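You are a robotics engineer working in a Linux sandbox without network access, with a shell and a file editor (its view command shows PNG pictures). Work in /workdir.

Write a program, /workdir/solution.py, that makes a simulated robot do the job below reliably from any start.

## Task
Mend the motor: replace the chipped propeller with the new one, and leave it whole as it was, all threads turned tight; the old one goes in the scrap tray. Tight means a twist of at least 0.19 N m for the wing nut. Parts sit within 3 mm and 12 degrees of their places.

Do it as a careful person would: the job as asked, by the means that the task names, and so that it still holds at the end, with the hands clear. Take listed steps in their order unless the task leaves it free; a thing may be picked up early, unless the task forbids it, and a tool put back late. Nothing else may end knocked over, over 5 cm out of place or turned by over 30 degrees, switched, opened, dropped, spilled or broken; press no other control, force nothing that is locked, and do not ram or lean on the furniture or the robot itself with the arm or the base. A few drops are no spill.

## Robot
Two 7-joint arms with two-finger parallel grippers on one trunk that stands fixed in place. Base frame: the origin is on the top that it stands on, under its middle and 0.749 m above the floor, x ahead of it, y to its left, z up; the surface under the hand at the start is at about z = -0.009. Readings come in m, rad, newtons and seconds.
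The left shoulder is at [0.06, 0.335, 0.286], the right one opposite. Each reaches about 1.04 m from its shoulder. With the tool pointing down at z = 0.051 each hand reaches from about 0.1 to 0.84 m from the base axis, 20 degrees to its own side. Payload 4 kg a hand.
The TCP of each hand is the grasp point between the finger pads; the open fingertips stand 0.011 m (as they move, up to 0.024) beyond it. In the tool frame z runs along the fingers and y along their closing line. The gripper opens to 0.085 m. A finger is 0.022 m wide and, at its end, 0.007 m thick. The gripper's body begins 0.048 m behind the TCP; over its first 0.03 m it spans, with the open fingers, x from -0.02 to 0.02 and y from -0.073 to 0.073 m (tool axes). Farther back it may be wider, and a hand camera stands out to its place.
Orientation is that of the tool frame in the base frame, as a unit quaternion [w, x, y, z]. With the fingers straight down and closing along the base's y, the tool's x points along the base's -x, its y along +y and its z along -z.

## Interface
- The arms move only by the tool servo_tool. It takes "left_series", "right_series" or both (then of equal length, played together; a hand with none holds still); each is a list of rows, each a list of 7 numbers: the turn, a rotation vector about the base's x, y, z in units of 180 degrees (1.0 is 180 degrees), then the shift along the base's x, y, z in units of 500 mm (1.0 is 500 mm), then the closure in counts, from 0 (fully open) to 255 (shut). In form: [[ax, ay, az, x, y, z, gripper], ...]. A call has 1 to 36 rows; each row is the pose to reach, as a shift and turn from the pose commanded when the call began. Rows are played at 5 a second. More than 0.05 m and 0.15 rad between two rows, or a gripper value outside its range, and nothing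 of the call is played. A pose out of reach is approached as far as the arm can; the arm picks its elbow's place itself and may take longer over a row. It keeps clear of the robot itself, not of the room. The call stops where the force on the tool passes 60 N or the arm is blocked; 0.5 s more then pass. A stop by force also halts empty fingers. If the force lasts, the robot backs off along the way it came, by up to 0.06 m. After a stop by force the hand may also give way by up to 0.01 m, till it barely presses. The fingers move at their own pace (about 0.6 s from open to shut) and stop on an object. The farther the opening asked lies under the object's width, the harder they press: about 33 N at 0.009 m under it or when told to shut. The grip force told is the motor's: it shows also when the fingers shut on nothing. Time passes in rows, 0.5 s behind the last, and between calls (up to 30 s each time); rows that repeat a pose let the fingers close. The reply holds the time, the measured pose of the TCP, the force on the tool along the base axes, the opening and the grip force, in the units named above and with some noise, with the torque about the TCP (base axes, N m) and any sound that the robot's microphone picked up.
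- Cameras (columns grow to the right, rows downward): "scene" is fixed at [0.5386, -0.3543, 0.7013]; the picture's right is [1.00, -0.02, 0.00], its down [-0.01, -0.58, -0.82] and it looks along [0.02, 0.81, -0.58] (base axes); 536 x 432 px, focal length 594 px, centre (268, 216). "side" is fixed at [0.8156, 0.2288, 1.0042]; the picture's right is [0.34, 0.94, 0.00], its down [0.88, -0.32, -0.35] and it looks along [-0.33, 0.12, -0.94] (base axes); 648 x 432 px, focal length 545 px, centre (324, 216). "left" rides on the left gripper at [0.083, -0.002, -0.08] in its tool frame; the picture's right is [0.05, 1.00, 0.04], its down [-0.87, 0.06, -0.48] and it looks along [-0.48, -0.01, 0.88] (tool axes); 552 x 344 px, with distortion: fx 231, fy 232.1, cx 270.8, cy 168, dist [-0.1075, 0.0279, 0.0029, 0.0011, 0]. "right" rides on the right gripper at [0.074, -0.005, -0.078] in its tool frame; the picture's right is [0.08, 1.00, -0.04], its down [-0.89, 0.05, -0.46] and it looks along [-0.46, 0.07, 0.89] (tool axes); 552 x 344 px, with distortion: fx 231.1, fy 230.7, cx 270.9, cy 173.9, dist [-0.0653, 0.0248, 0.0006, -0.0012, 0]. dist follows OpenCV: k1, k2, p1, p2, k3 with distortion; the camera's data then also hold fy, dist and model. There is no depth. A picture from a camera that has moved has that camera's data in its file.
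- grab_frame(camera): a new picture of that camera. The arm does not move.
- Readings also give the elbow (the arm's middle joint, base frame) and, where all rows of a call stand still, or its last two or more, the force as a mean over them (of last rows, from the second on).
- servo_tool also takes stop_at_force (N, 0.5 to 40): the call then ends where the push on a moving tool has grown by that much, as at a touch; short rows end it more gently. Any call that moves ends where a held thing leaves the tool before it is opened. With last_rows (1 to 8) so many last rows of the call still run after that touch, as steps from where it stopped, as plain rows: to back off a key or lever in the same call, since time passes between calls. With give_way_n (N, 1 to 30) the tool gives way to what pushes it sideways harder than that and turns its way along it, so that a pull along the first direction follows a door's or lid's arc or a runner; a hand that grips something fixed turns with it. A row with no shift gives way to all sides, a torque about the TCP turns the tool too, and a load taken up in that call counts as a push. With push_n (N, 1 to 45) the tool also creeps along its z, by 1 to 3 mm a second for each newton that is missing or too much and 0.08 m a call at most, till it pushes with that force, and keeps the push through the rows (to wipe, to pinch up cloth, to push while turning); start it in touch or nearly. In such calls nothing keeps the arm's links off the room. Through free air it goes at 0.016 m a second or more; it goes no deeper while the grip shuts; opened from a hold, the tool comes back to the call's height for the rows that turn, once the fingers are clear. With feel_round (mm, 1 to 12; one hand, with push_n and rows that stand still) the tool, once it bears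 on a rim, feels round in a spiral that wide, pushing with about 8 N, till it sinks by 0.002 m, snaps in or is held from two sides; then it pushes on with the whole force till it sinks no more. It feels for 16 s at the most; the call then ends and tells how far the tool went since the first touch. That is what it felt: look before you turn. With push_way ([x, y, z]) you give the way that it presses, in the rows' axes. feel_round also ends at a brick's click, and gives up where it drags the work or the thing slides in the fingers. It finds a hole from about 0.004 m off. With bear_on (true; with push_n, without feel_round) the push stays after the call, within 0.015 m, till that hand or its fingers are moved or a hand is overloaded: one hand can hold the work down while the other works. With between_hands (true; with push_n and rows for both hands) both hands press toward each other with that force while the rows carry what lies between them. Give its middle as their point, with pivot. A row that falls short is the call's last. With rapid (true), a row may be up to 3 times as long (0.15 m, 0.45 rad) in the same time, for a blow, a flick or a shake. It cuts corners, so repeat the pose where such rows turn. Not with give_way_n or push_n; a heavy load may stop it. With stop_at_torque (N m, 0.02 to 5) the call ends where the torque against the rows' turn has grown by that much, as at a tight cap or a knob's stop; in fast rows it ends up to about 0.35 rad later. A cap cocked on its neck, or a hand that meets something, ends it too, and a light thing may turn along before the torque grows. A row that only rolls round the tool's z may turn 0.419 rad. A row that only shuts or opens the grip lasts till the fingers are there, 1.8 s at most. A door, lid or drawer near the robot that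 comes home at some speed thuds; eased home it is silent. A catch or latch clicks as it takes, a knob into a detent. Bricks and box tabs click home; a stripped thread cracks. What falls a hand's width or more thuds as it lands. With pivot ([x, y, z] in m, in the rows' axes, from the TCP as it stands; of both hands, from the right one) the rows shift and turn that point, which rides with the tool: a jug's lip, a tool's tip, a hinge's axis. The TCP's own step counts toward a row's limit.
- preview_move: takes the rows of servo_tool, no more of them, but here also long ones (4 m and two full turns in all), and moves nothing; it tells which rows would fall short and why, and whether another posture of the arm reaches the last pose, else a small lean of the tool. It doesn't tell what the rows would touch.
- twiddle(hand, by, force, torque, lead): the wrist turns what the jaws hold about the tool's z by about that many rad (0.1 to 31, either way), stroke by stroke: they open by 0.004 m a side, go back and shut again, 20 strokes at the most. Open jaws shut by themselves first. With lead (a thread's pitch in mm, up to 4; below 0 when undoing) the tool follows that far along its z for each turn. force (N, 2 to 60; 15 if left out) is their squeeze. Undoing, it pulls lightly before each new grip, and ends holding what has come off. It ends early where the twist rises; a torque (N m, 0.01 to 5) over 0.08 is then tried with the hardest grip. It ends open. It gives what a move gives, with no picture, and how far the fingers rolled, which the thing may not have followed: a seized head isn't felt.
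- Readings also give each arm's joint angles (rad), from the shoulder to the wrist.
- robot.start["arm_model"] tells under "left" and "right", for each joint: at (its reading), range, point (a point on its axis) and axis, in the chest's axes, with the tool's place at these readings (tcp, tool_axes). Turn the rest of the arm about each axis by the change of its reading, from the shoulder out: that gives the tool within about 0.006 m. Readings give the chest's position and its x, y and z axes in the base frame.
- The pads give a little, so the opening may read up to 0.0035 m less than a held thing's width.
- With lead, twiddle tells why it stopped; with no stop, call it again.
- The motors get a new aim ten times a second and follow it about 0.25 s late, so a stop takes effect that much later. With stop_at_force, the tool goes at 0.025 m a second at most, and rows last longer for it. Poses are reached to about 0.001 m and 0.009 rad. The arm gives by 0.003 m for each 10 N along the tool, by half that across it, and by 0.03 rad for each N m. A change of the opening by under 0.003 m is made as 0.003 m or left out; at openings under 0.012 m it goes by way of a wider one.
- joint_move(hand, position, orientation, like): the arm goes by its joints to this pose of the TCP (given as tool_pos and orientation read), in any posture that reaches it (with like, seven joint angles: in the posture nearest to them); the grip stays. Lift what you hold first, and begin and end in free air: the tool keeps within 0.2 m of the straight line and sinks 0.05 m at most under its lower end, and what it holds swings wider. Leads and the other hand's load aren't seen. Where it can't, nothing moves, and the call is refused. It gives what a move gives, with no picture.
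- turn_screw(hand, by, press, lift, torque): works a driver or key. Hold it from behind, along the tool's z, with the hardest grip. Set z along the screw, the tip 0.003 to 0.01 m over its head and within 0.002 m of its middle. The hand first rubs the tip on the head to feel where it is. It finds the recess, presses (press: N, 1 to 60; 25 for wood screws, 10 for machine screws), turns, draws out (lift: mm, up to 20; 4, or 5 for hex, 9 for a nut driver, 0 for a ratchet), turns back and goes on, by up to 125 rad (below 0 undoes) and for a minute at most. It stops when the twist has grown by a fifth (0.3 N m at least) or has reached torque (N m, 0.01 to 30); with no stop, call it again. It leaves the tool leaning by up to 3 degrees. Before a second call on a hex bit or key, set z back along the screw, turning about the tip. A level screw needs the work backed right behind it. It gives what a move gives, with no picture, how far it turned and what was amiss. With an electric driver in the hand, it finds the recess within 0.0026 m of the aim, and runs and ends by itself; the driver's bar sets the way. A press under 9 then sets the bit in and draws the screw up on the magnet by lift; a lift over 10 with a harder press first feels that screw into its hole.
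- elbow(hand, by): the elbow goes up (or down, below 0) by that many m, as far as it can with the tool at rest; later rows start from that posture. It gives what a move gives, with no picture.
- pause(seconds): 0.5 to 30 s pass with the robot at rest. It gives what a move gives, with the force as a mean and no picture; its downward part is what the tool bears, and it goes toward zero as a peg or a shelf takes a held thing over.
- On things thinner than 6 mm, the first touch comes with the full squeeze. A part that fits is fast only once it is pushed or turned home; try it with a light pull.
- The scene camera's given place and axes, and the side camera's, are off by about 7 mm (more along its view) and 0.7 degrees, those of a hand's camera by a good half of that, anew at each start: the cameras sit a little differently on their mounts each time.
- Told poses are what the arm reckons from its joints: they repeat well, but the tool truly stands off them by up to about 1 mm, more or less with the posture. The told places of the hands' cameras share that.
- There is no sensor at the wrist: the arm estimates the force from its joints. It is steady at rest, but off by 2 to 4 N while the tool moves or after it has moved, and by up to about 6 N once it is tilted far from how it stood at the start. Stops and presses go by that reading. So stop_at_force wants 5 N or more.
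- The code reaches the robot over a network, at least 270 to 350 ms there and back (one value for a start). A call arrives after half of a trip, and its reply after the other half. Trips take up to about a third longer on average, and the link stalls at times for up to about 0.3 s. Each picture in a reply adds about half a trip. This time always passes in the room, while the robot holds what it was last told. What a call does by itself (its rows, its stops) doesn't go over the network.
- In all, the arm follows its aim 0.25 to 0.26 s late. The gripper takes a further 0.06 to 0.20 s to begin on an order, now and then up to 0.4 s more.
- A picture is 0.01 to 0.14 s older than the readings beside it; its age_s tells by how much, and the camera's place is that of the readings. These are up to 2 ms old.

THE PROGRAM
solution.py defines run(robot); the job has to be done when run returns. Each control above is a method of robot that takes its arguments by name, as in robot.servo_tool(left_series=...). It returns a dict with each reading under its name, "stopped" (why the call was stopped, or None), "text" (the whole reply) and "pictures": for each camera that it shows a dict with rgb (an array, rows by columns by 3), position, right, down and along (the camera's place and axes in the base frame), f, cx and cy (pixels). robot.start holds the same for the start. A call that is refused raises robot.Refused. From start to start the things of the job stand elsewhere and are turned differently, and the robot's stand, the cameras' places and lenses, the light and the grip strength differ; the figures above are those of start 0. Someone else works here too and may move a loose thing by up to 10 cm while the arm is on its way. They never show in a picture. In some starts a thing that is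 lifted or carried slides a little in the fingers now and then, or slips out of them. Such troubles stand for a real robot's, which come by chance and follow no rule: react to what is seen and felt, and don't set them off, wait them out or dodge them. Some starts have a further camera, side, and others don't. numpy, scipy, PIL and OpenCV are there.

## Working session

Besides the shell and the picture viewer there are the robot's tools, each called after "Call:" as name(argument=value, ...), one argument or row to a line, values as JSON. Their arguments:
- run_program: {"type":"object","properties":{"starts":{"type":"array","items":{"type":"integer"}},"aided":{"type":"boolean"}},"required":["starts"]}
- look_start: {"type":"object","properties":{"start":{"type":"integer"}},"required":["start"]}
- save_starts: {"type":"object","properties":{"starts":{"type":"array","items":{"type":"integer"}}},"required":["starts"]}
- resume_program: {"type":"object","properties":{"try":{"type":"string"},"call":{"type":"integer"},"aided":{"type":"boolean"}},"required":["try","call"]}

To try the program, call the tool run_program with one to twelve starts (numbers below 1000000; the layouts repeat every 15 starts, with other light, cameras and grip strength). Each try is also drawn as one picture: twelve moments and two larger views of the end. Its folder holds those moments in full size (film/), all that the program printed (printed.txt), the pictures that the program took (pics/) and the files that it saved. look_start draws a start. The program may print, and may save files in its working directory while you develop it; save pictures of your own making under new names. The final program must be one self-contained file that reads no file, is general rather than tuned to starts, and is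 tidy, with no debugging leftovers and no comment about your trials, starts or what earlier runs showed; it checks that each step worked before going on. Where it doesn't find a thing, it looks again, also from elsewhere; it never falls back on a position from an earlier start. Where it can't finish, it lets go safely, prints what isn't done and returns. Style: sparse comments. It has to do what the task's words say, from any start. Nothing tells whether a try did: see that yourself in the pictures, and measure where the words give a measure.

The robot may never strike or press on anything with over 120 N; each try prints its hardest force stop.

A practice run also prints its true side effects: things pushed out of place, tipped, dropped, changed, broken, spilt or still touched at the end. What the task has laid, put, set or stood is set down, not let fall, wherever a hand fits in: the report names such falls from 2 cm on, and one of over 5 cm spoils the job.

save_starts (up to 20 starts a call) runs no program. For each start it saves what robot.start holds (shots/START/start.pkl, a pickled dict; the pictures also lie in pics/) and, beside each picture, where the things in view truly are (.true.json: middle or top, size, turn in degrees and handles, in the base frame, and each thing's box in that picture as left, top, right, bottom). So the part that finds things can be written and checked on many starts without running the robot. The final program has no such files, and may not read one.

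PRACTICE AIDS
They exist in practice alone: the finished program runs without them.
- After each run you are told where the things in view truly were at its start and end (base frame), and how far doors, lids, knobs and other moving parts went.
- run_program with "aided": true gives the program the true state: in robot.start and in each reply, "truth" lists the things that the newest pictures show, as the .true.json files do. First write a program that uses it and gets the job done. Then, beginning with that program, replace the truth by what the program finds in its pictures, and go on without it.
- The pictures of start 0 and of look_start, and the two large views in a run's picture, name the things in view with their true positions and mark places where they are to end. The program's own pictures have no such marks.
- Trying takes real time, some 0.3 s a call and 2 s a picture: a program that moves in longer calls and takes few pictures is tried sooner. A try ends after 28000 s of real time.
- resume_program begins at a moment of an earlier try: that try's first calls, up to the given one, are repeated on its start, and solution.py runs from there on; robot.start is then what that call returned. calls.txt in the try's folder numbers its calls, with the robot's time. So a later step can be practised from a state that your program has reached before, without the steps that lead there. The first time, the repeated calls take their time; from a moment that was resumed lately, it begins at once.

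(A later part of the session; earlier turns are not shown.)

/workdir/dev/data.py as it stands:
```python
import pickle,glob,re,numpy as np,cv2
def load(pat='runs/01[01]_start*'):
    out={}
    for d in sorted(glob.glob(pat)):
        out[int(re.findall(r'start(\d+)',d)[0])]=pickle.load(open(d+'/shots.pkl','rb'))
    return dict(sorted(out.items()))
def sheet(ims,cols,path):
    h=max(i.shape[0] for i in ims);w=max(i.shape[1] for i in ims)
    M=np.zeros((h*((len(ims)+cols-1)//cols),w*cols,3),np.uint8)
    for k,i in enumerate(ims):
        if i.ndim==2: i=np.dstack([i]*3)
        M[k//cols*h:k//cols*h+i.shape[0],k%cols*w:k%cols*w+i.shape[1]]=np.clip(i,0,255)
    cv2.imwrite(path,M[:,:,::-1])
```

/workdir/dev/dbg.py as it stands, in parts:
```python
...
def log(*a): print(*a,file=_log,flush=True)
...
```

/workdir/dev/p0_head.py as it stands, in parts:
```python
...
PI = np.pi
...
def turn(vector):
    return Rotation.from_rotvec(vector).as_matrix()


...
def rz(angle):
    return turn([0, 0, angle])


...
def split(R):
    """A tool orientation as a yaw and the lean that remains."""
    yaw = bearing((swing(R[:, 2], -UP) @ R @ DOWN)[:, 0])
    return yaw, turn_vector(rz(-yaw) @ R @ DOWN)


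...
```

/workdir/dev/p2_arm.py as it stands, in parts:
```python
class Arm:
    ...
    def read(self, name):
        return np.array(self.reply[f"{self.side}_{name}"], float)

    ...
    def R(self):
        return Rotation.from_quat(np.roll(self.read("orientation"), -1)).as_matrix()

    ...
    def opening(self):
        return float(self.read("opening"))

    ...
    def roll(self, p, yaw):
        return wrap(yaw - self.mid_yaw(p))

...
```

View /workdir/v/a.png

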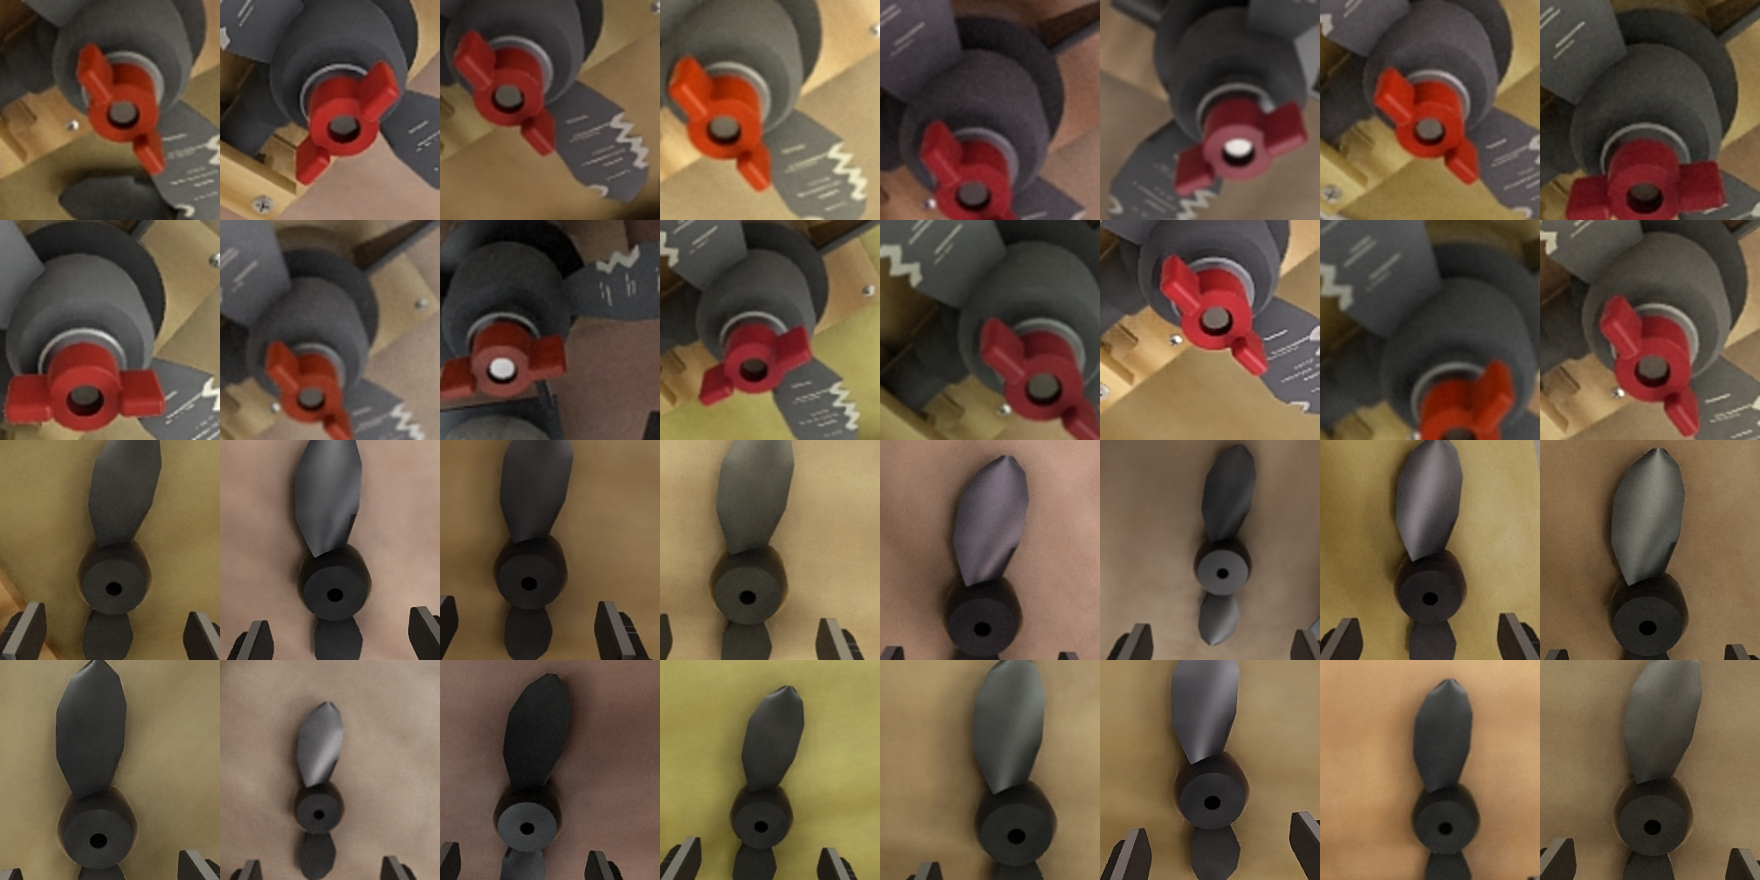

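```bash
cd /workdir; cat > dev/p1a_view.py <<'E'
class View:
    """A picture with its camera; fix is the shift and turn of the camera on its mount."""

    def __init__(self, picture, fix=np.zeros(6), fingers=()):
        self.rgb = cv2.GaussianBlur(picture["rgb"].astype(np.float32), (0, 0), 0.6)
        self.size = np.array(self.rgb.shape[1::-1])
        self.focal = np.array([picture["f"], picture.get("fy", picture["f"])])
        self.centre = np.array([picture["cx"], picture["cy"]]) - 0.5
        self.dist = np.array(picture.get("dist", np.zeros(5)), float)
        axes = np.column_stack([picture["right"], picture["down"], picture["along"]])
        self.told = np.array(picture["position"], float), Rotation.from_matrix(axes).as_matrix()
        self.fingers = fingers
        self.correct(fix)

    def correct(self, fix):
        self.eye = self.told[0] + self.told[1] @ fix[:3]
        self.axes = self.told[1] @ turn(fix[3:])

    def project(self, points):
        local = (np.asarray(points) - self.eye) @ self.axes
        x, y = np.moveaxis(local[..., :2] / np.maximum(local[..., 2:], 1e-3), -1, 0)
        k1, k2, p1, p2, k3 = self.dist
        r2 = np.minimum(x * x + y * y, 3.5)
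        radial = 1 + r2 * (k1 + r2 * (k2 + r2 * k3))
        near = r2 < 3.5
        u = x * radial + near * (2 * p1 * x * y + p2 * (r2 + 2 * x * x))
        v = y * radial + near * (2 * p2 * x * y + p1 * (r2 + 2 * y * y))
        return np.stack([u, v], -1) * self.focal + self.centre

    def ray(self, pixel):
        flat = ((np.asarray(pixel, float) - self.centre) / self.focal).reshape(1, 1, 2)
        flat = cv2.undistortPointsIter(flat, np.eye(3), self.dist, None, None, (cv2.TERM_CRITERIA_COUNT, 30, 0))
        ray = self.axes @ np.append(flat.ravel(), 1.0)
        return ray / np.linalg.norm(ray)

    def on_level(self, pixel, z):
        ray = self.ray(pixel)
        return self.eye + ray * (z - self.eye[2]) / min(ray[2], -1e-3)

    def sample(self, pixels, image=None):
        image = self.rgb if image is None else image
        grid = np.clip(pixels, -9, 9999).astype(np.float32).reshape(len(pixels), -1, 2)
        values = cv2.remap(image, grid, None, cv2.INTER_LINEAR, borderMode=cv2.BORDER_REPLICATE)
        return values.reshape(pixels.shape[:-1] + image.shape[2:])

    def clear(self):
        """The pixels that the hand's own fingers do not cover."""
        mask = np.zeros(self.rgb.shape[:2], np.float32)
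        mask[3:-3, 3:-3] = 1
        for corners in self.fingers:
            pixels = np.clip(self.project(corners), -3000, 3000)
            cv2.fillConvexPoly(mask, cv2.convexHull(np.round(pixels).astype(np.int32)), 0)
        return mask

    def sees(self, pixels):
        return self.sample(pixels, self.clear()) > 0.99

    def plan(self, centre, half, cell):
        """The picture redrawn on a level grid (rows along x), with where it is valid and the grid."""
        steps = np.arange(-round(half / cell), round(half / cell) + 1) * cell
        grid = centre + np.stack(np.broadcast_arrays(steps[:, None], steps[None, :], 0.0), -1)
        pixels = self.project(grid)
        return self.sample(pixels), self.sees(pixels), grid


def redness(rgb):
    return np.log((rgb[..., 0] + 12) / (np.maximum(rgb[..., 1], 0.8 * rgb[..., 2]) + 12))


def ring(radius, z, count=40):
    angles = np.arange(count) * 2 * PI / count
    return np.column_stack([radius * np.cos(angles), radius * np.sin(angles), np.full(count, z)])


def box(xs, ys, zs):
    return np.array([[x, y, z] for x in xs for y in ys for z in zs], float)


def bevelled(xs, ys, zs, bevel):
    inner = [(low + bevel, high - bevel) for low, high in (xs, ys, zs)]
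    return np.vstack([box(xs, inner[1], inner[2]), box(inner[0], ys, inner[2]), box(inner[0], inner[1], zs)])


class Shape:
    """A part as convex pieces and as rims (points, facing) seen from one side; the origin is at its foot."""

    def __init__(self, pieces, rims=(), tint=None):
        self.points = np.vstack([*pieces, *(points for points, _ in rims)])
        groups = np.split(np.arange(len(self.points)),
                          np.cumsum([len(p) for p in pieces] + [len(p) for p, _ in rims])[:-1])
        self.pieces = groups[:len(pieces)]
        self.rims = list(zip(groups[len(pieces):], (facing for _, facing in rims)))
        self.tint = tint

    def hulls(self, view, p, R):
        pixels = view.project(p + self.points @ R.T)
        return pixels, [piece[cv2.convexHull(pixels[piece].astype(np.float32), returnPoints=False).ravel()]
                        for piece in self.pieces]

    def outline(self, view, p, R, spacing=1.5):
        """Samples of the visible edges: the two model points that each lies between, how far, and its normal."""
        pixels, hulls = self.hulls(view, p, R)
        toward = (view.eye - p) @ R[:, 2] / np.linalg.norm(view.eye - p)
        loops = hulls + [rim for rim, facing in self.rims if facing * toward > 0.3]
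        sides = [pixels[np.roll(loop, -1)] - pixels[loop] for loop in loops]
        normals = [side[:, ::-1] * [1, -1] / (np.linalg.norm(side, axis=1)[:, None] + 1e-9) for side in sides]
        samples = []
        for k, loop in enumerate(loops):
            along = np.append(0, np.cumsum(np.linalg.norm(sides[k], axis=1)))
            count = int(np.clip(along[-1] / spacing, 12, 150))
            place = np.interp((np.arange(count) + 0.5) / count * along[-1], along, np.arange(len(along)))
            edge = np.minimum(place.astype(int), len(loop) - 1)
            spot = pixels[loop[edge]] + (place - edge)[:, None] * sides[k][edge]
            keep = np.ones(count, bool)
            for other in range(len(hulls)) if k < len(hulls) else ():
                if other != k:
                    beyond = spot @ normals[other].T - np.sum(pixels[hulls[other]] * normals[other], 1)
                    keep &= beyond.max(1) > 1.0
            samples.append((loop[edge][keep], np.roll(loop, -1)[edge][keep], (place - edge)[keep],
                            normals[k][edge][keep], np.full(keep.sum(), k < len(hulls))))
        return [np.concatenate(column) for column in zip(*samples)]


class Edges:
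    """The picture's edges that lie within reach pixels of a shape's outline."""

    def __init__(self, view, shape, p, R, reach):
        first, second, part, normals, outer = shape.outline(view, p, R)
        points = shape.points[first] + part[:, None] * (shape.points[second] - shape.points[first])
        pixels = view.project(p + points @ R.T)
        offsets = np.arange(-reach - 1, reach + 1.01, 0.5)
        colours = view.sample(pixels[:, None] + offsets[:, None] * normals[:, None])
        slope = np.linalg.norm(colours[:, 2:] - colours[:, :-2], axis=2)
        if shape.tint:
            tint = shape.tint(colours)
            fall = ndimage.maximum_filter1d(tint[:, :-2] - tint[:, 2:], 5, axis=1)
            slope *= np.where(outer[:, None], np.clip(fall / 0.06, 0.02, 1), 1)
        offsets = offsets[2:-2]
        before, here, after = slope[:, :-2], slope[:, 1:-1], slope[:, 2:]
        peaks = here * ((here >= before) & (here > after))
        best = np.argmax(np.sqrt(peaks) * np.exp(-0.5 * (offsets / reach) ** 2), axis=1)
        pick = np.arange(len(best)), best
        shift = 0.25 * (after - before)[pick] / np.maximum((2 * here - before - after)[pick], 1e-6)
        contrast = peaks[pick] / (0.08 * colours.mean((1, 2)) + 3)
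        self.view, self.points, self.normals, self.outer = view, points, normals, outer
        self.seen = view.sees(pixels)
        self.pixels = pixels + (offsets[best] + np.clip(shift, -0.3, 0.3))[:, None] * normals
        self.weight = self.seen * contrast ** 2 / (1 + contrast ** 2)
        self.source = first, second, part  # DEV

    def gaps(self, p, R):
        return np.sum((self.view.project(p + self.points @ R.T) - self.pixels) * self.normals, 1)

    def errors(self, p, R, scale):
        gaps = self.gaps(p, R)
        return gaps * np.sqrt(self.weight / (1 + (gaps / scale) ** 2))

    def score(self, p, R):
        """The share of the outline in view that lies on a clear edge."""
        return np.sum(self.weight * np.exp(-0.5 * (self.gaps(p, R) / 0.7) ** 2)) / max(
            self.seen.sum(), 0.5 * len(self.seen))


def tip_length(width):
    """How far the fingertips stand beyond the TCP at an opening."""
    return np.sqrt(0.0571 ** 2 - (width / 2 - 0.0058) ** 2) - 0.0332


def finger_boxes(p, R, width):
    half, tip = width / 2, tip_length(width)
    boxes = [box((-0.04, 0.04), (-0.08, 0.08), (-0.075, -0.045))]
    for side in (-1, 1):
        boxes.append(box((-0.0125, 0.0125), (side * (half - 0.001), side * (half + 0.009)), (-0.03, tip + 0.0015)))
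        boxes.append(np.vstack([box((-0.015, 0.015), (side * (half + 0.004), side * (half + 0.018)), (tip - 0.015,)),
                                box((-0.022, 0.022), (side * (half - 0.002), side * (half + 0.035)), (tip - 0.04,)),
                                box((-0.022, 0.022), (0, side * 0.08), (-0.06,))]))
    return [p + corners @ R.T for corners in boxes]


E
cat > dev/fitnut.py <<'E'
import sys; sys.path.insert(0,'dev')
from data import *
exec(open('dev/p0_head.py').read()); exec(open('dev/p1a_view.py').read())
D=load()
def nut(m):
    rb,hb,w,tw,zb,ri,c,rh,cb=m*1e-3
    wing=bevelled((ri,w),(-tw,tw),(zb,0.021),c)
    return Shape([np.vstack([ring(rb-cb,0),ring(rb,cb),ring(rb,hb-cb),ring(rb-cb,hb)]),wing,wing*[-1,-1,1]],[(ring(rh,hb),1)],redness)
m=np.array([11,15,22,2.8,5,8,1,4.6,.8])
S={}
for s,d in D.items():
    t=d['T']['wing nut']
    vs=[View(x['pic'],fingers=finger_boxes(x['p'],x['R'],x['opening'])) for x in d['shots'] if x['tag']=='view']
    x=np.r_[t['centre'][:2],t['centre'][2]-0.0105,np.radians(t['yaw']),np.zeros(6)]
    S[s]=dict(vs=vs,x=x,x0=x.copy())
prior=np.array([4e-3,4e-3,6e-3,.007,.007,.007])
for it,reach in enumerate([9,6,4,3,2,2,2,2,2,2,2,2]):
    H=np.zeros((len(m),len(m)));g=np.zeros(len(m)); tot=[]
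    for s,st in S.items():
        x=st['x']
        for v in st['vs']: v.correct(x[4:])
        E=[Edges(v,nut(m),x[:3],rz(x[3]),reach) for v in st['vs']]
        def f(x,mm=None):
            out=[]
            if mm is not None: P=nut(mm).points
            for e in E:
                if mm is not None: a,b,c=e.source; e.points=P[a]+c[:,None]*(P[b]-P[a])
                e.view.correct(x[4:]); out.append(e.errors(x[:3],rz(x[3]),reach/2))
            return np.concatenate(out+[x[4:]/prior,[(x[2]-st['x0'][2])/1e-5]])
        r=least_squares(f,x,x_scale=np.r_[1e-3,1e-3,1e-3,.02,prior/4],max_nfev=8); st['x']=r.x
        st['sc']=[e.score(r.x[:3],rz(r.x[3])) for e in E]; tot.append(np.mean(st['sc']))
        if it>=3:
            f0=f(r.x,m); Jm=np.column_stack([(f(r.x,m+0.01*np.eye(len(m))[k])-f0)/0.01 for k in range(len(m))]); f(r.x,m)
            Jm-=r.jac@np.linalg.lstsq(r.jac,Jm,rcond=None)[0]; H+=Jm.T@Jm; g+=Jm.T@f0
    if it>=3: m=m-0.7*np.linalg.solve(H+np.eye(len(m))*5,g)
    print(it,m.round(2),np.mean(tot).round(3))
ims=[]
for s,st in S.items():
    x=st['x']; print(s,((x-st['x0'])[:3]*1e3).round(1),np.degrees(x[3]-st['x0'][3]).round(1),(x[4:7]*1e3).round(1),np.degrees(x[7:]).round(2),np.round(st['sc'],2))
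pickle.dump({s:st['x'] for s,st in S.items()},open('dev/cal.pkl','wb'))
def overlay(v,shape,p,R,half=45,k=4):
    c=v.project(p+R@shape.points.mean(0)); o=np.round(c).astype(int)-half
    im=cv2.warpAffine(v.rgb*(0.6+0.4*v.clear()[...,None]),np.array([[k,0,-o[0]*k],[0,k,-o[1]*k]],float),(2*half*k,2*half*k),flags=cv2.INTER_CUBIC)
    e=Edges(v,shape,p,R,2)
    for q in v.project(p+e.points@R.T): cv2.circle(im,tuple(np.round((q-o)*k).astype(int)),1,(0,255,0),-1)
    return im
for s in [0,9]:
    for k in [1,4,5,6]: ims.append(overlay(S[s]['vs'][k],nut(m),S[s]['x'][:3],rz(S[s]['x'][3])))
sheet(ims,4,'v/a.png')
E
time python3 dev/fitnut.py
```

```text
0 [11.  15.  22.   2.8  5.   8.   1.   4.6  0.8] 0.378
1 [11.  15.  22.   2.8  5.   8.   1.   4.6  0.8] 0.519
2 [11.  15.  22.   2.8  5.   8.   1.   4.6  0.8] 0.584
3 [10.9  14.83 21.87  2.84  3.99  8.86  1.12  4.68  0.33] 0.621
4 [10.85 15.04 21.82  2.87  3.65  9.11  1.18  4.86  0.4 ] 0.682
5 [10.83 15.16 21.79  2.89  3.51  9.21  1.21  5.01  0.47] 0.715
6 [10.82 15.18 21.77  2.9   3.43  9.26  1.22  5.09  0.47] 0.73
7 [10.81 15.15 21.76  2.9   3.37  9.28  1.24  5.13  0.45] 0.736
8 [10.81 15.13 21.76  2.9   3.34  9.3   1.25  5.16  0.43] 0.736
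9 [10.8  15.11 21.76  2.91  3.32  9.3   1.25  5.17  0.42] 0.737
10 [10.8  15.1  21.76  2.91  3.3   9.3   1.26  5.18  0.41] 0.737
11 [10.8  15.09 21.76  2.91  3.3   9.29  1.26  5.18  0.4 ] 0.738
0 [-0.3 -0.1 -0. ] 0.0 [-4.2  3.8  1. ] [0.15 0.24 0.27] [0.62 0.81 0.78 0.78 0.8  0.82 0.7  0.74]
1 [-0.   0.2 -0. ] -0.2 [ 3.7 -2.6 -5.5] [ 0.03 -0.36 -0.28] [0.73 0.77 0.83 0.84 0.85 0.88 0.79 0.84]
3 [ 0.2  0.5 -0. ] 0.3 [ 3.9  1.7 -0.7] [ 0.19 -0.23 -0.09] [0.66 0.82 0.78 0.82 0.78 0.82 0.77 0.78]
4 [ 0.8 -0.   0. ] 0.8 [ 2.2 -2.4  2.2] [ 0.34 -0.12 -0.11] [0.68 0.84 0.78 0.82 0.81 0.85 0.67 0.77]
5 [0.1 0.3 0. ] -0.0 [-0.2 -1.4  3.9] [-0.28 -0.14 -0.19] [0.61 0.81 0.8  0.7  0.75 0.79 0.7  0.71]
6 [0.8 0.7 0. ] -0.8 [ 1.6 -2.   3.8] [ 0.31 -0.99  0.22] [0.32 0.56 0.28 0.34 0.27 0.29 0.69 0.72]
7 [-0.7  0.1 -0. ] 0.3 [0.6 2.3 0.8] [ 0.03 -0.41 -0.31] [0.65 0.79 0.78 0.81 0.82 0.84 0.69 0.77]
8 [-1.2  0.   0. ] -0.8 [-0.9 -3.9  0.2] [-0.45 -0.35  0.43] [0.63 0.81 0.69 0.81 0.75 0.85 0.74 0.85]
9 [-0.2  1.3  0. ] 0.1 [2.2 1.2 7.6] [0.3  0.11 0.11] [0.68 0.77 0.71 0.85 0.8  0.83 0.74 0.85]
10 [-0.2 -0.1 -0. ] 0.1 [ -1.7  -4.9 -10.7] [ 0.19 -0.12 -0.42] [0.57 0.74 0.77 0.69 0.65 0.77 0.63 0.66]
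11 [-0.4 -0.5 -0. ] -0.1 [ 1.7 -3.6 -2.5] [-0.12 -0.04 -0.3 ] [0.79 0.61 0.68 0.69 0.74 0.74 0.76 0.74]
12 [ 0.7  0.4 -0. ] -0.2 [-3.8  0.6 -3. ] [-0.03 -0.15  0.07] [0.6  0.75 0.81 0.84 0.78 0.82 0.79 0.82]
13 [0.2 0.3 0. ] -0.0 [1.  0.2 5.8] [-0.24 -0.16  0.31] [0.59 0.76 0.73 0.7  0.7  0.81 0.72 0.76]
14 [0.8 1.4 0. ] 0.5 [ 2.3 -0.4  3.1] [ 0.16 -0.02  0.04] [0.71 0.83 0.77 0.82 0.83 0.84 0.71 0.76]
17 [0. 0. 0.] 0.4 [-0.5  0.6  2.6] [ 0.05 -0.    0.41] [0.61 0.73 0.77 0.78 0.79 0.74 0.72 0.72]
19 [0.5 0.  0. ] 0.4 [-2.9  4.3  9. ] [ 0.36 -0.15  0.07] [0.67 0.82 0.8  0.81 0.78 0.84 0.72 0.78]
real	0m15.967s
user	0m29.286s
sys	0m0.212s
```

View /workdir/v/a.png

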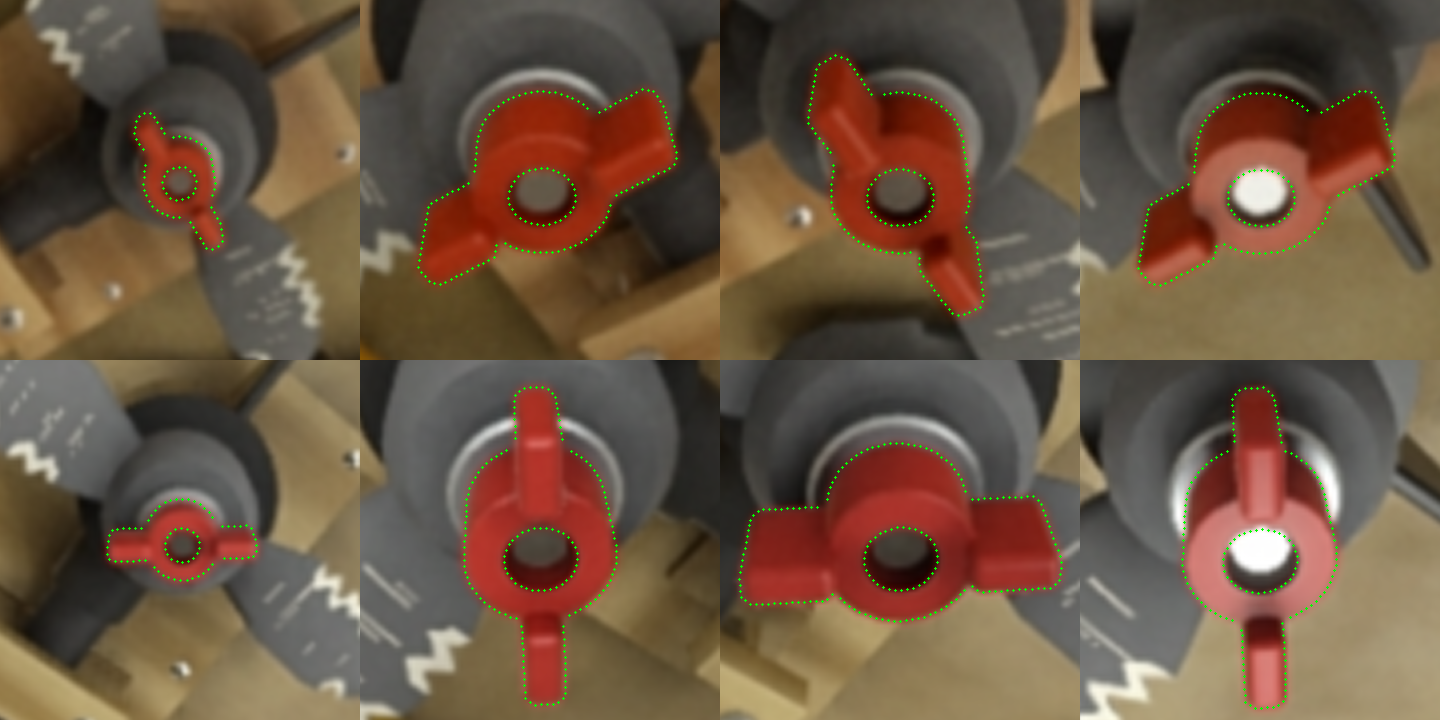

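```bash
cd /workdir; cat >> dev/data.py <<'E'
def overlay(v,shape,p,R,half=45,k=4):
    c=v.project(p+R@shape.points.mean(0)); o=np.round(c).astype(int)-half
    im=cv2.warpAffine(v.rgb*(0.6+0.4*v.clear()[...,None]),np.array([[k,0,-o[0]*k],[0,k,-o[1]*k]],float),(int(2*half*k),int(2*half*k)),flags=cv2.INTER_CUBIC)
    a,b,f,_,_=shape.outline(v,p,R); P=shape.points[a]+f[:,None]*(shape.points[b]-shape.points[a])
    for q in v.project(p+P@R.T): cv2.circle(im,tuple(np.round((q-o)*k).astype(int)),1 if k>2 else 0,(0,255,0),-1)
    return im
E
cat > dev/fitprop.py <<'E'
import sys; sys.path.insert(0,'dev')
from data import *
exec(open('dev/p0_head.py').read()); exec(open('dev/p1a_view.py').read())
D=load(); C=pickle.load(open('dev/cal.pkl','rb')); del D[6]
def prop(m):
    m=m*1e-3
    hub=np.vstack([ring(m[0],0),ring(m[1],0.003),ring(m[1],m[2]),ring(m[3],0.028),ring(m[4],0.034)])
    blade=m[6:].reshape(-1,3)
    return Shape([hub,blade,blade*[-1,-1,1]],[(ring(m[5],0.034),1),(ring(m[4],0.034),1)])
xs=[22,40,60,78,90,98]; ws=[11,18,21,18,12,2]
m=np.r_[25,26,18,23.5,20,4.8,np.array([[x,s*w,15] for x,w in zip(xs,ws) for s in (-1,1)]).ravel()]
S=[]
for s,d in D.items():
  for name in ['new propeller','chipped propeller']:
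    t=[t for sh in d['shots'] for t in sh.get('truth') or [] if t['name']==name][-1]
    vs=[View(x['pic'],C[s][4:],finger_boxes(x['p'],x['R'],x['opening'])) for x in d['shots'] if 'pic' in x]
    x=np.r_[t['centre'][:2],t['centre'][2]-0.017,np.radians(t['yaw'])]
    vs=vs[3:8] if name[0]=='c' else [v for v in vs[:4]+vs[7:] if v.sees(v.project(x[:3]+ring(0.05,0.02))).all()]
    S.append(dict(vs=vs,x=x,x0=x.copy(),s=s,name=name))
for it,reach in enumerate([8,8,6,6,5,4,4,3,3,3,2,2,2,2,2,2,2]):
    H=np.zeros((len(m),len(m)));g=np.zeros(len(m)); tot=[]
    sh=prop(m); Ps=[prop(m+0.01*np.eye(len(m))[k]).points for k in range(len(m))]
    for st in S:
        x=st['x']
        E=[Edges(v,sh,x[:3],rz(x[3]),reach) for v in st['vs']]
        def f(x,P=None):
            out=[]
            for e in E:
                if P is not None: a,b,c=e.source; e.points=P[a]+c[:,None]*(P[b]-P[a])
                out.append(e.errors(x[:3],rz(x[3]),reach/2))
            return np.concatenate(out+[(x-st['x0'])/[2e-4,2e-4,3e-5,3e-4]])
        r=least_squares(f,x,x_scale=np.r_[1e-3,1e-3,1e-3,.02],max_nfev=5); st['x']=r.x
        st['sc']=[e.score(r.x[:3],rz(r.x[3])) for e in E]; tot.append(np.mean(st['sc']))
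        f0=f(r.x); Jm=np.column_stack([(f(r.x,P)-f0)/0.01 for P in Ps])
        Jm-=r.jac@np.linalg.lstsq(r.jac,Jm,rcond=None)[0]; H+=Jm.T@Jm; g+=Jm.T@f0
    m=m-np.clip(0.7*np.linalg.solve(H+np.eye(len(m))*10,g),-3,3)
print(m[:6].round(2),m[6:].reshape(-1,3).round(1).tolist(),np.mean(tot[::2]).round(3),np.mean(tot[1::2]).round(3))
pickle.dump(m,open('dev/prop.pkl','wb'))
ims=[]
for st in S[:4]:
    for v in [st['vs'][1],st['vs'][-1]] if st['name'][0]=='n' else st['vs'][1:3]: ims.append(overlay(v,prop(m),st['x'][:3],rz(st['x'][3]),110,2.01))
sheet(ims,4,'v/a.png')
E
time OMP_NUM_THREADS=1 python3 dev/fitprop.py
```

```text
[25.94 25.95 25.37 24.47 21.    5.14] [[22.2, -10.2, 9.5], [22.4, 10.9, 24.2], [49.9, -20.9, 10.8], [45.4, 18.1, 23.2], [58.6, -21.9, 11.8], [59.6, 18.1, 22.5], [77.0, -23.6, 13.2], [76.1, 14.8, 20.9], [91.2, -11.3, 16.8], [89.5, 6.1, 19.4], [100.0, -11.5, 17.1], [95.4, -1.4, 18.4]] 0.652 0.474
real	0m16.888s
user	0m16.650s
sys	0m0.248s
```

View /workdir/v/a.png

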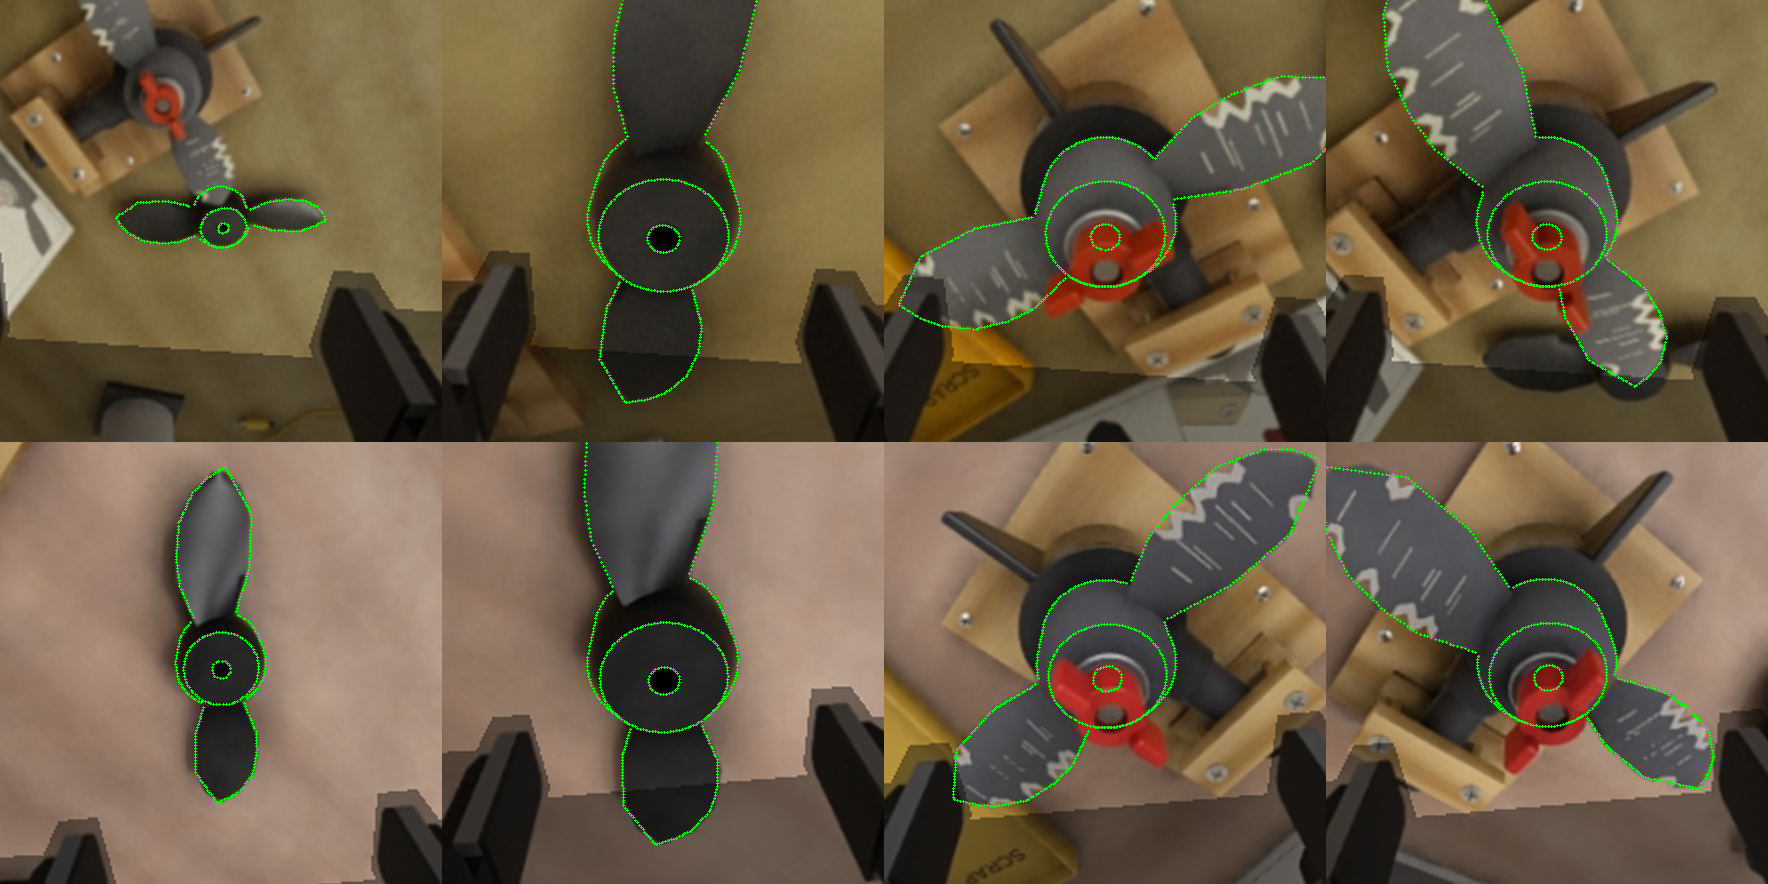

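Call:
save_starts(
  starts=[21,26,36,41,51,56,66,71,81,86,20,22,23,24,25,27,28,29,30,31],
)

```text
shots/21: start.pkl, pics/000_scene.true.json, pics/000_right.true.json, pics/000_left.true.json, pics/000_side.true.json
shots/26: start.pkl, pics/000_scene.true.json, pics/000_right.true.json, pics/000_left.true.json, pics/000_side.true.json
shots/36: start.pkl, pics/000_scene.true.json, pics/000_right.true.json, pics/000_left.true.json, pics/000_side.true.json
shots/41: start.pkl, pics/000_scene.true.json, pics/000_right.true.json, pics/000_left.true.json, pics/000_side.true.json
shots/51: start.pkl, pics/000_scene.true.json, pics/000_right.true.json, pics/000_left.true.json, pics/000_side.true.json
shots/56: start.pkl, pics/000_scene.true.json, pics/000_right.true.json, pics/000_left.true.json, pics/000_side.true.json
shots/66: start.pkl, pics/000_scene.true.json, pics/000_right.true.json, pics/000_left.true.json, pics/000_side.true.json
shots/71: start.pkl, pics/000_scene.true.json, pics/000_right.true.json, pics/000_left.true.json, pics/000_side.true.json
shots/81: start.pkl, pics/000_scene.true.json, pics/000_right.true.json, pics/000_left.true.json, pics/000_side.true.json
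shots/86: start.pkl, pics/000_scene.true.json, pics/000_right.true.json, pics/000_left.true.json, pics/000_side.true.json
shots/20: start.pkl, pics/000_scene.true.json, pics/000_right.true.json, pics/000_left.true.json, pics/000_side.true.json
shots/22: start.pkl, pics/000_scene.true.json, pics/000_right.true.json, pics/000_left.true.json, pics/000_side.true.json
shots/23: start.pkl, pics/000_scene.true.json, pics/000_right.true.json, pics/000_left.true.json, pics/000_side.true.json
shots/24: start.pkl, pics/000_scene.true.json, pics/000_right.true.json, pics/000_left.true.json, pics/000_side.true.json
shots/25: start.pkl, pics/000_scene.true.json, pics/000_right.true.json, pics/000_left.true.json, pics/000_side.true.json
shots/27: start.pkl, pics/000_scene.true.json, pics/000_right.true.json, pics/000_left.true.json, pics/000_side.true.json
shots/28: start.pkl, pics/000_scene.true.json, pics/000_right.true.json, pics/000_left.true.json, pics/000_side.true.json
shots/29: start.pkl, pics/000_scene.true.json, pics/000_right.true.json, pics/000_left.true.json, pics/000_side.true.json
shots/30: start.pkl, pics/000_scene.true.json, pics/000_right.true.json, pics/000_left.true.json, pics/000_side.true.json
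shots/31: start.pkl, pics/000_scene.true.json, pics/000_right.true.json, pics/000_left.true.json, pics/000_side.true.json
```

```bash
cd /workdir; sed -i 's/box((-0.04, 0.04), (-0.08, 0.08), (-0.075, -0.045))/box((-0.022, 0.022), (-0.08, 0.08), (-0.075, -0.045))/' dev/p1a_view.py
python3 - <<'E'
s=open('dev/fitprop.py').read()
s=s.replace("S=[]\n","m=np.r_[26,26,25,24.4,21,5.1,np.ravel([(22,-10.2,9.5),(22,10.9,24.2),(45,18.1,23.2),(46,-20,10.6),(59.6,18.1,22.5),(62,-23.5,12),(77,-23.4,13.2),(76,14.8,20.9),(89.5,6.1,19.4),(90,-18.5,15.3),(96.4,-2.4,18.4),(98.5,-10.5,17)])]\nS=[]\n").replace("[8,8,6,6,5,4,4,3,3,3,2,2,2,2,2,2,2]","[3,3,2,2,2,2,2,2]")
open('dev/fitprop.py','w').write(s)
E
OMP_NUM_THREADS=1 python3 dev/fitprop.py
cat > dev/t_red.py <<'E'
import sys,json,os; sys.path.insert(0,'dev')
from data import *
exec(open('dev/p0_head.py').read()); exec(open('dev/p1a_view.py').read())
for s in sorted(map(int,os.listdir('shots'))):
    d=pickle.load(open(f'shots/{s}/start.pkl','rb')); th={}
    for f in glob.glob(f'shots/{s}/pics/*.true.json'):
        for t in json.load(open(f))['things']: th[t['name']]=t
    out=[]
    for c,p in d['pictures'].items():
        v=View(p); r=redness(v.rgb); u=v.project(np.array([th['wing nut']['centre']]))
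        if v.sees(u)[0]:
            x,y=np.round(u[0]).astype(int); k=int(0.03*v.focal[0]/np.linalg.norm(v.eye-th['wing nut']['centre']))
            w=np.sort(r[max(0,y-k):y+k,max(0,x-k):x+k].ravel())[::-1]; out.append('%s %.2f/%.2f'%(c[:2],w[int(k*k*0.2)],np.percentile(r,97)))
        else: out.append('%s   --     '%c[:2])
    print(s,' '.join(out),th.get('new propeller',{}).get('tilt'),d['left_tool_pos'][:2] if s%15 in(6,11) else '',d['right_tool_pos'][:2] if s%15 in(6,11) else '')
E
python3 dev/t_red.py
```

```text
[25.94 25.95 25.37 24.43 20.99  5.13] [[22.0, -10.1, 9.5], [22.2, 10.9, 24.2], [46.3, 18.3, 23.1], [49.6, -20.9, 10.8], [59.8, 18.0, 22.5], [61.7, -22.2, 12.0], [75.2, -23.4, 13.3], [76.1, 14.8, 20.9], [89.7, 6.0, 19.5], [90.5, -19.4, 14.7], [97.5, -4.6, 17.8], [98.6, -10.6, 17.5]] 0.678 0.49
0 sc 1.03/0.28 ri 1.15/0.35 le 1.13/0.31 si 0.90/0.29 0  
1 sc 1.42/0.23 ri 1.35/0.16 le 1.12/0.20 si 0.98/0.13 0  
2 sc 1.17/0.23 ri 1.11/0.23 le 0.79/0.20 si 0.75/0.19 0  
3 sc 0.95/0.23 ri 1.25/0.32 le 1.06/0.24 si 1.08/0.27 0  
4 sc 1.27/0.19 ri 1.02/0.23 le 1.18/0.20 si 0.80/0.13 0  
5 sc 1.14/0.21 ri 1.38/0.22 le 1.23/0.31 si 1.02/0.24 0  
6 sc 0.86/0.20 ri 0.96/0.25 le   --      si 0.99/0.09 0 [0.4582, -0.043] [0.0611, -0.6757]
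7 sc 1.11/0.20 ri 1.27/0.19 le 1.34/0.22 si 1.05/0.20 0  
8 sc 1.26/0.28 ri 1.45/0.28 le 1.06/0.26 si 1.03/0.33 0  
9 sc 1.05/0.20 ri   --      le 0.92/0.19 si 0.94/0.22 0  
10 sc 1.05/0.26 ri 1.00/0.23 le 0.81/0.19 si 0.77/0.18 0  
11 sc 0.82/0.28 ri   --      le   --      si 0.83/0.28 0 [0.4584, -0.0371] [0.4324, -0.5354]
12 sc 1.25/0.30 ri   --      le 0.75/0.20 si 1.07/0.26 0  
13 sc 1.10/0.22 ri 1.03/0.22 le 0.96/0.19 si 1.04/0.34 0  
14 sc 0.97/0.16 ri 1.23/0.22 le 1.36/0.22 si 1.02/0.22 0  
15 sc 1.15/0.12 ri 1.27/0.17 le 1.13/0.09 si 1.15/0.20 0  
16 sc 1.23/0.25 ri 1.17/0.18 le   --      si 0.95/0.19 0  
17 sc 1.34/0.39 ri   --      le 0.95/0.29 si 1.07/0.30 0  
18 sc 0.43/0.29 ri 1.08/0.26 le 0.80/0.20 si 0.89/0.25 0  
19 sc 1.49/0.34 ri 1.23/0.23 le 1.29/0.23 si 1.09/0.33 0  
20 sc 1.27/0.33 ri 1.25/0.32 le 1.06/0.32 si 1.16/0.38 0  
21 sc 0.89/0.20 ri 0.85/0.20 le   --      si 0.76/0.19 0 [0.5431, -0.0195] [0.0623, -0.6775]
22 sc 1.19/0.29 ri 1.21/0.19 le 0.91/0.18 si 0.99/0.21 0  
23 sc 1.30/0.50 ri 1.18/0.30 le 0.76/0.30 si 1.15/0.36 0  
24 sc 1.15/0.20 ri 1.27/0.14 le 1.05/0.24 si 0.89/0.16 0  
25 sc 1.10/0.35 ri 1.09/0.25 le 0.94/0.28 si 1.15/0.32 0  
26 sc 1.23/0.29 ri 0.94/0.22 le   --      si 1.04/0.29 0 [0.4592, -0.0236] [0.3626, -0.5188]
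27 sc 1.35/0.31 ri 1.38/0.28 le 0.71/0.19 si 0.91/0.20 0  
28 sc 1.03/0.19 ri 1.34/0.20 le 1.15/0.19 si 1.03/0.29 0  
29 sc 1.02/0.32 ri 1.20/0.39 le 1.29/0.34 si 0.92/0.42 0  
30 sc 1.29/0.31 ri 1.38/0.34 le 1.44/0.33 si 1.28/0.34 0  
31 sc 1.11/0.16 ri 1.53/0.31 le 1.21/0.26 si 1.19/0.32 0  
36 sc -0.00/0.25 ri 0.95/0.24 le   --      si 0.59/0.11 0 [0.541, -0.0508] [0.0625, -0.6758]
41 sc 0.98/0.32 ri 0.95/0.33 le   --      si 0.70/0.25 0 [0.4598, -0.016] [0.3207, -0.3294]
51 sc 1.17/0.35 ri 1.04/0.30 le   --      si 0.79/0.24 0 [0.5434, -0.0096] [0.0616, -0.6762]
56 sc 1.10/0.19 ri   --      le   --      si 0.92/0.28 0 [0.5368, -0.0807] [0.4001, -0.4818]
66 sc 0.07/0.19 ri 1.25/0.25 le   --      si 0.89/0.27 0 [0.5375, -0.0823] [0.0617, -0.6762]
71 sc 1.11/0.34 ri 0.87/0.29 le   --      si 0.65/0.20 0 [0.5377, -0.0778] [0.3845, -0.5134]
81 sc 0.86/0.17 ri 0.99/0.19 le   --      si 1.04/0.12 0 [0.4593, -0.0225] [0.0617, -0.6761]
86 sc 1.08/0.24 ri 1.01/0.35 le   --      si 1.02/0.27 0 [0.4534, -0.0755] [0.335, -0.4946]
```

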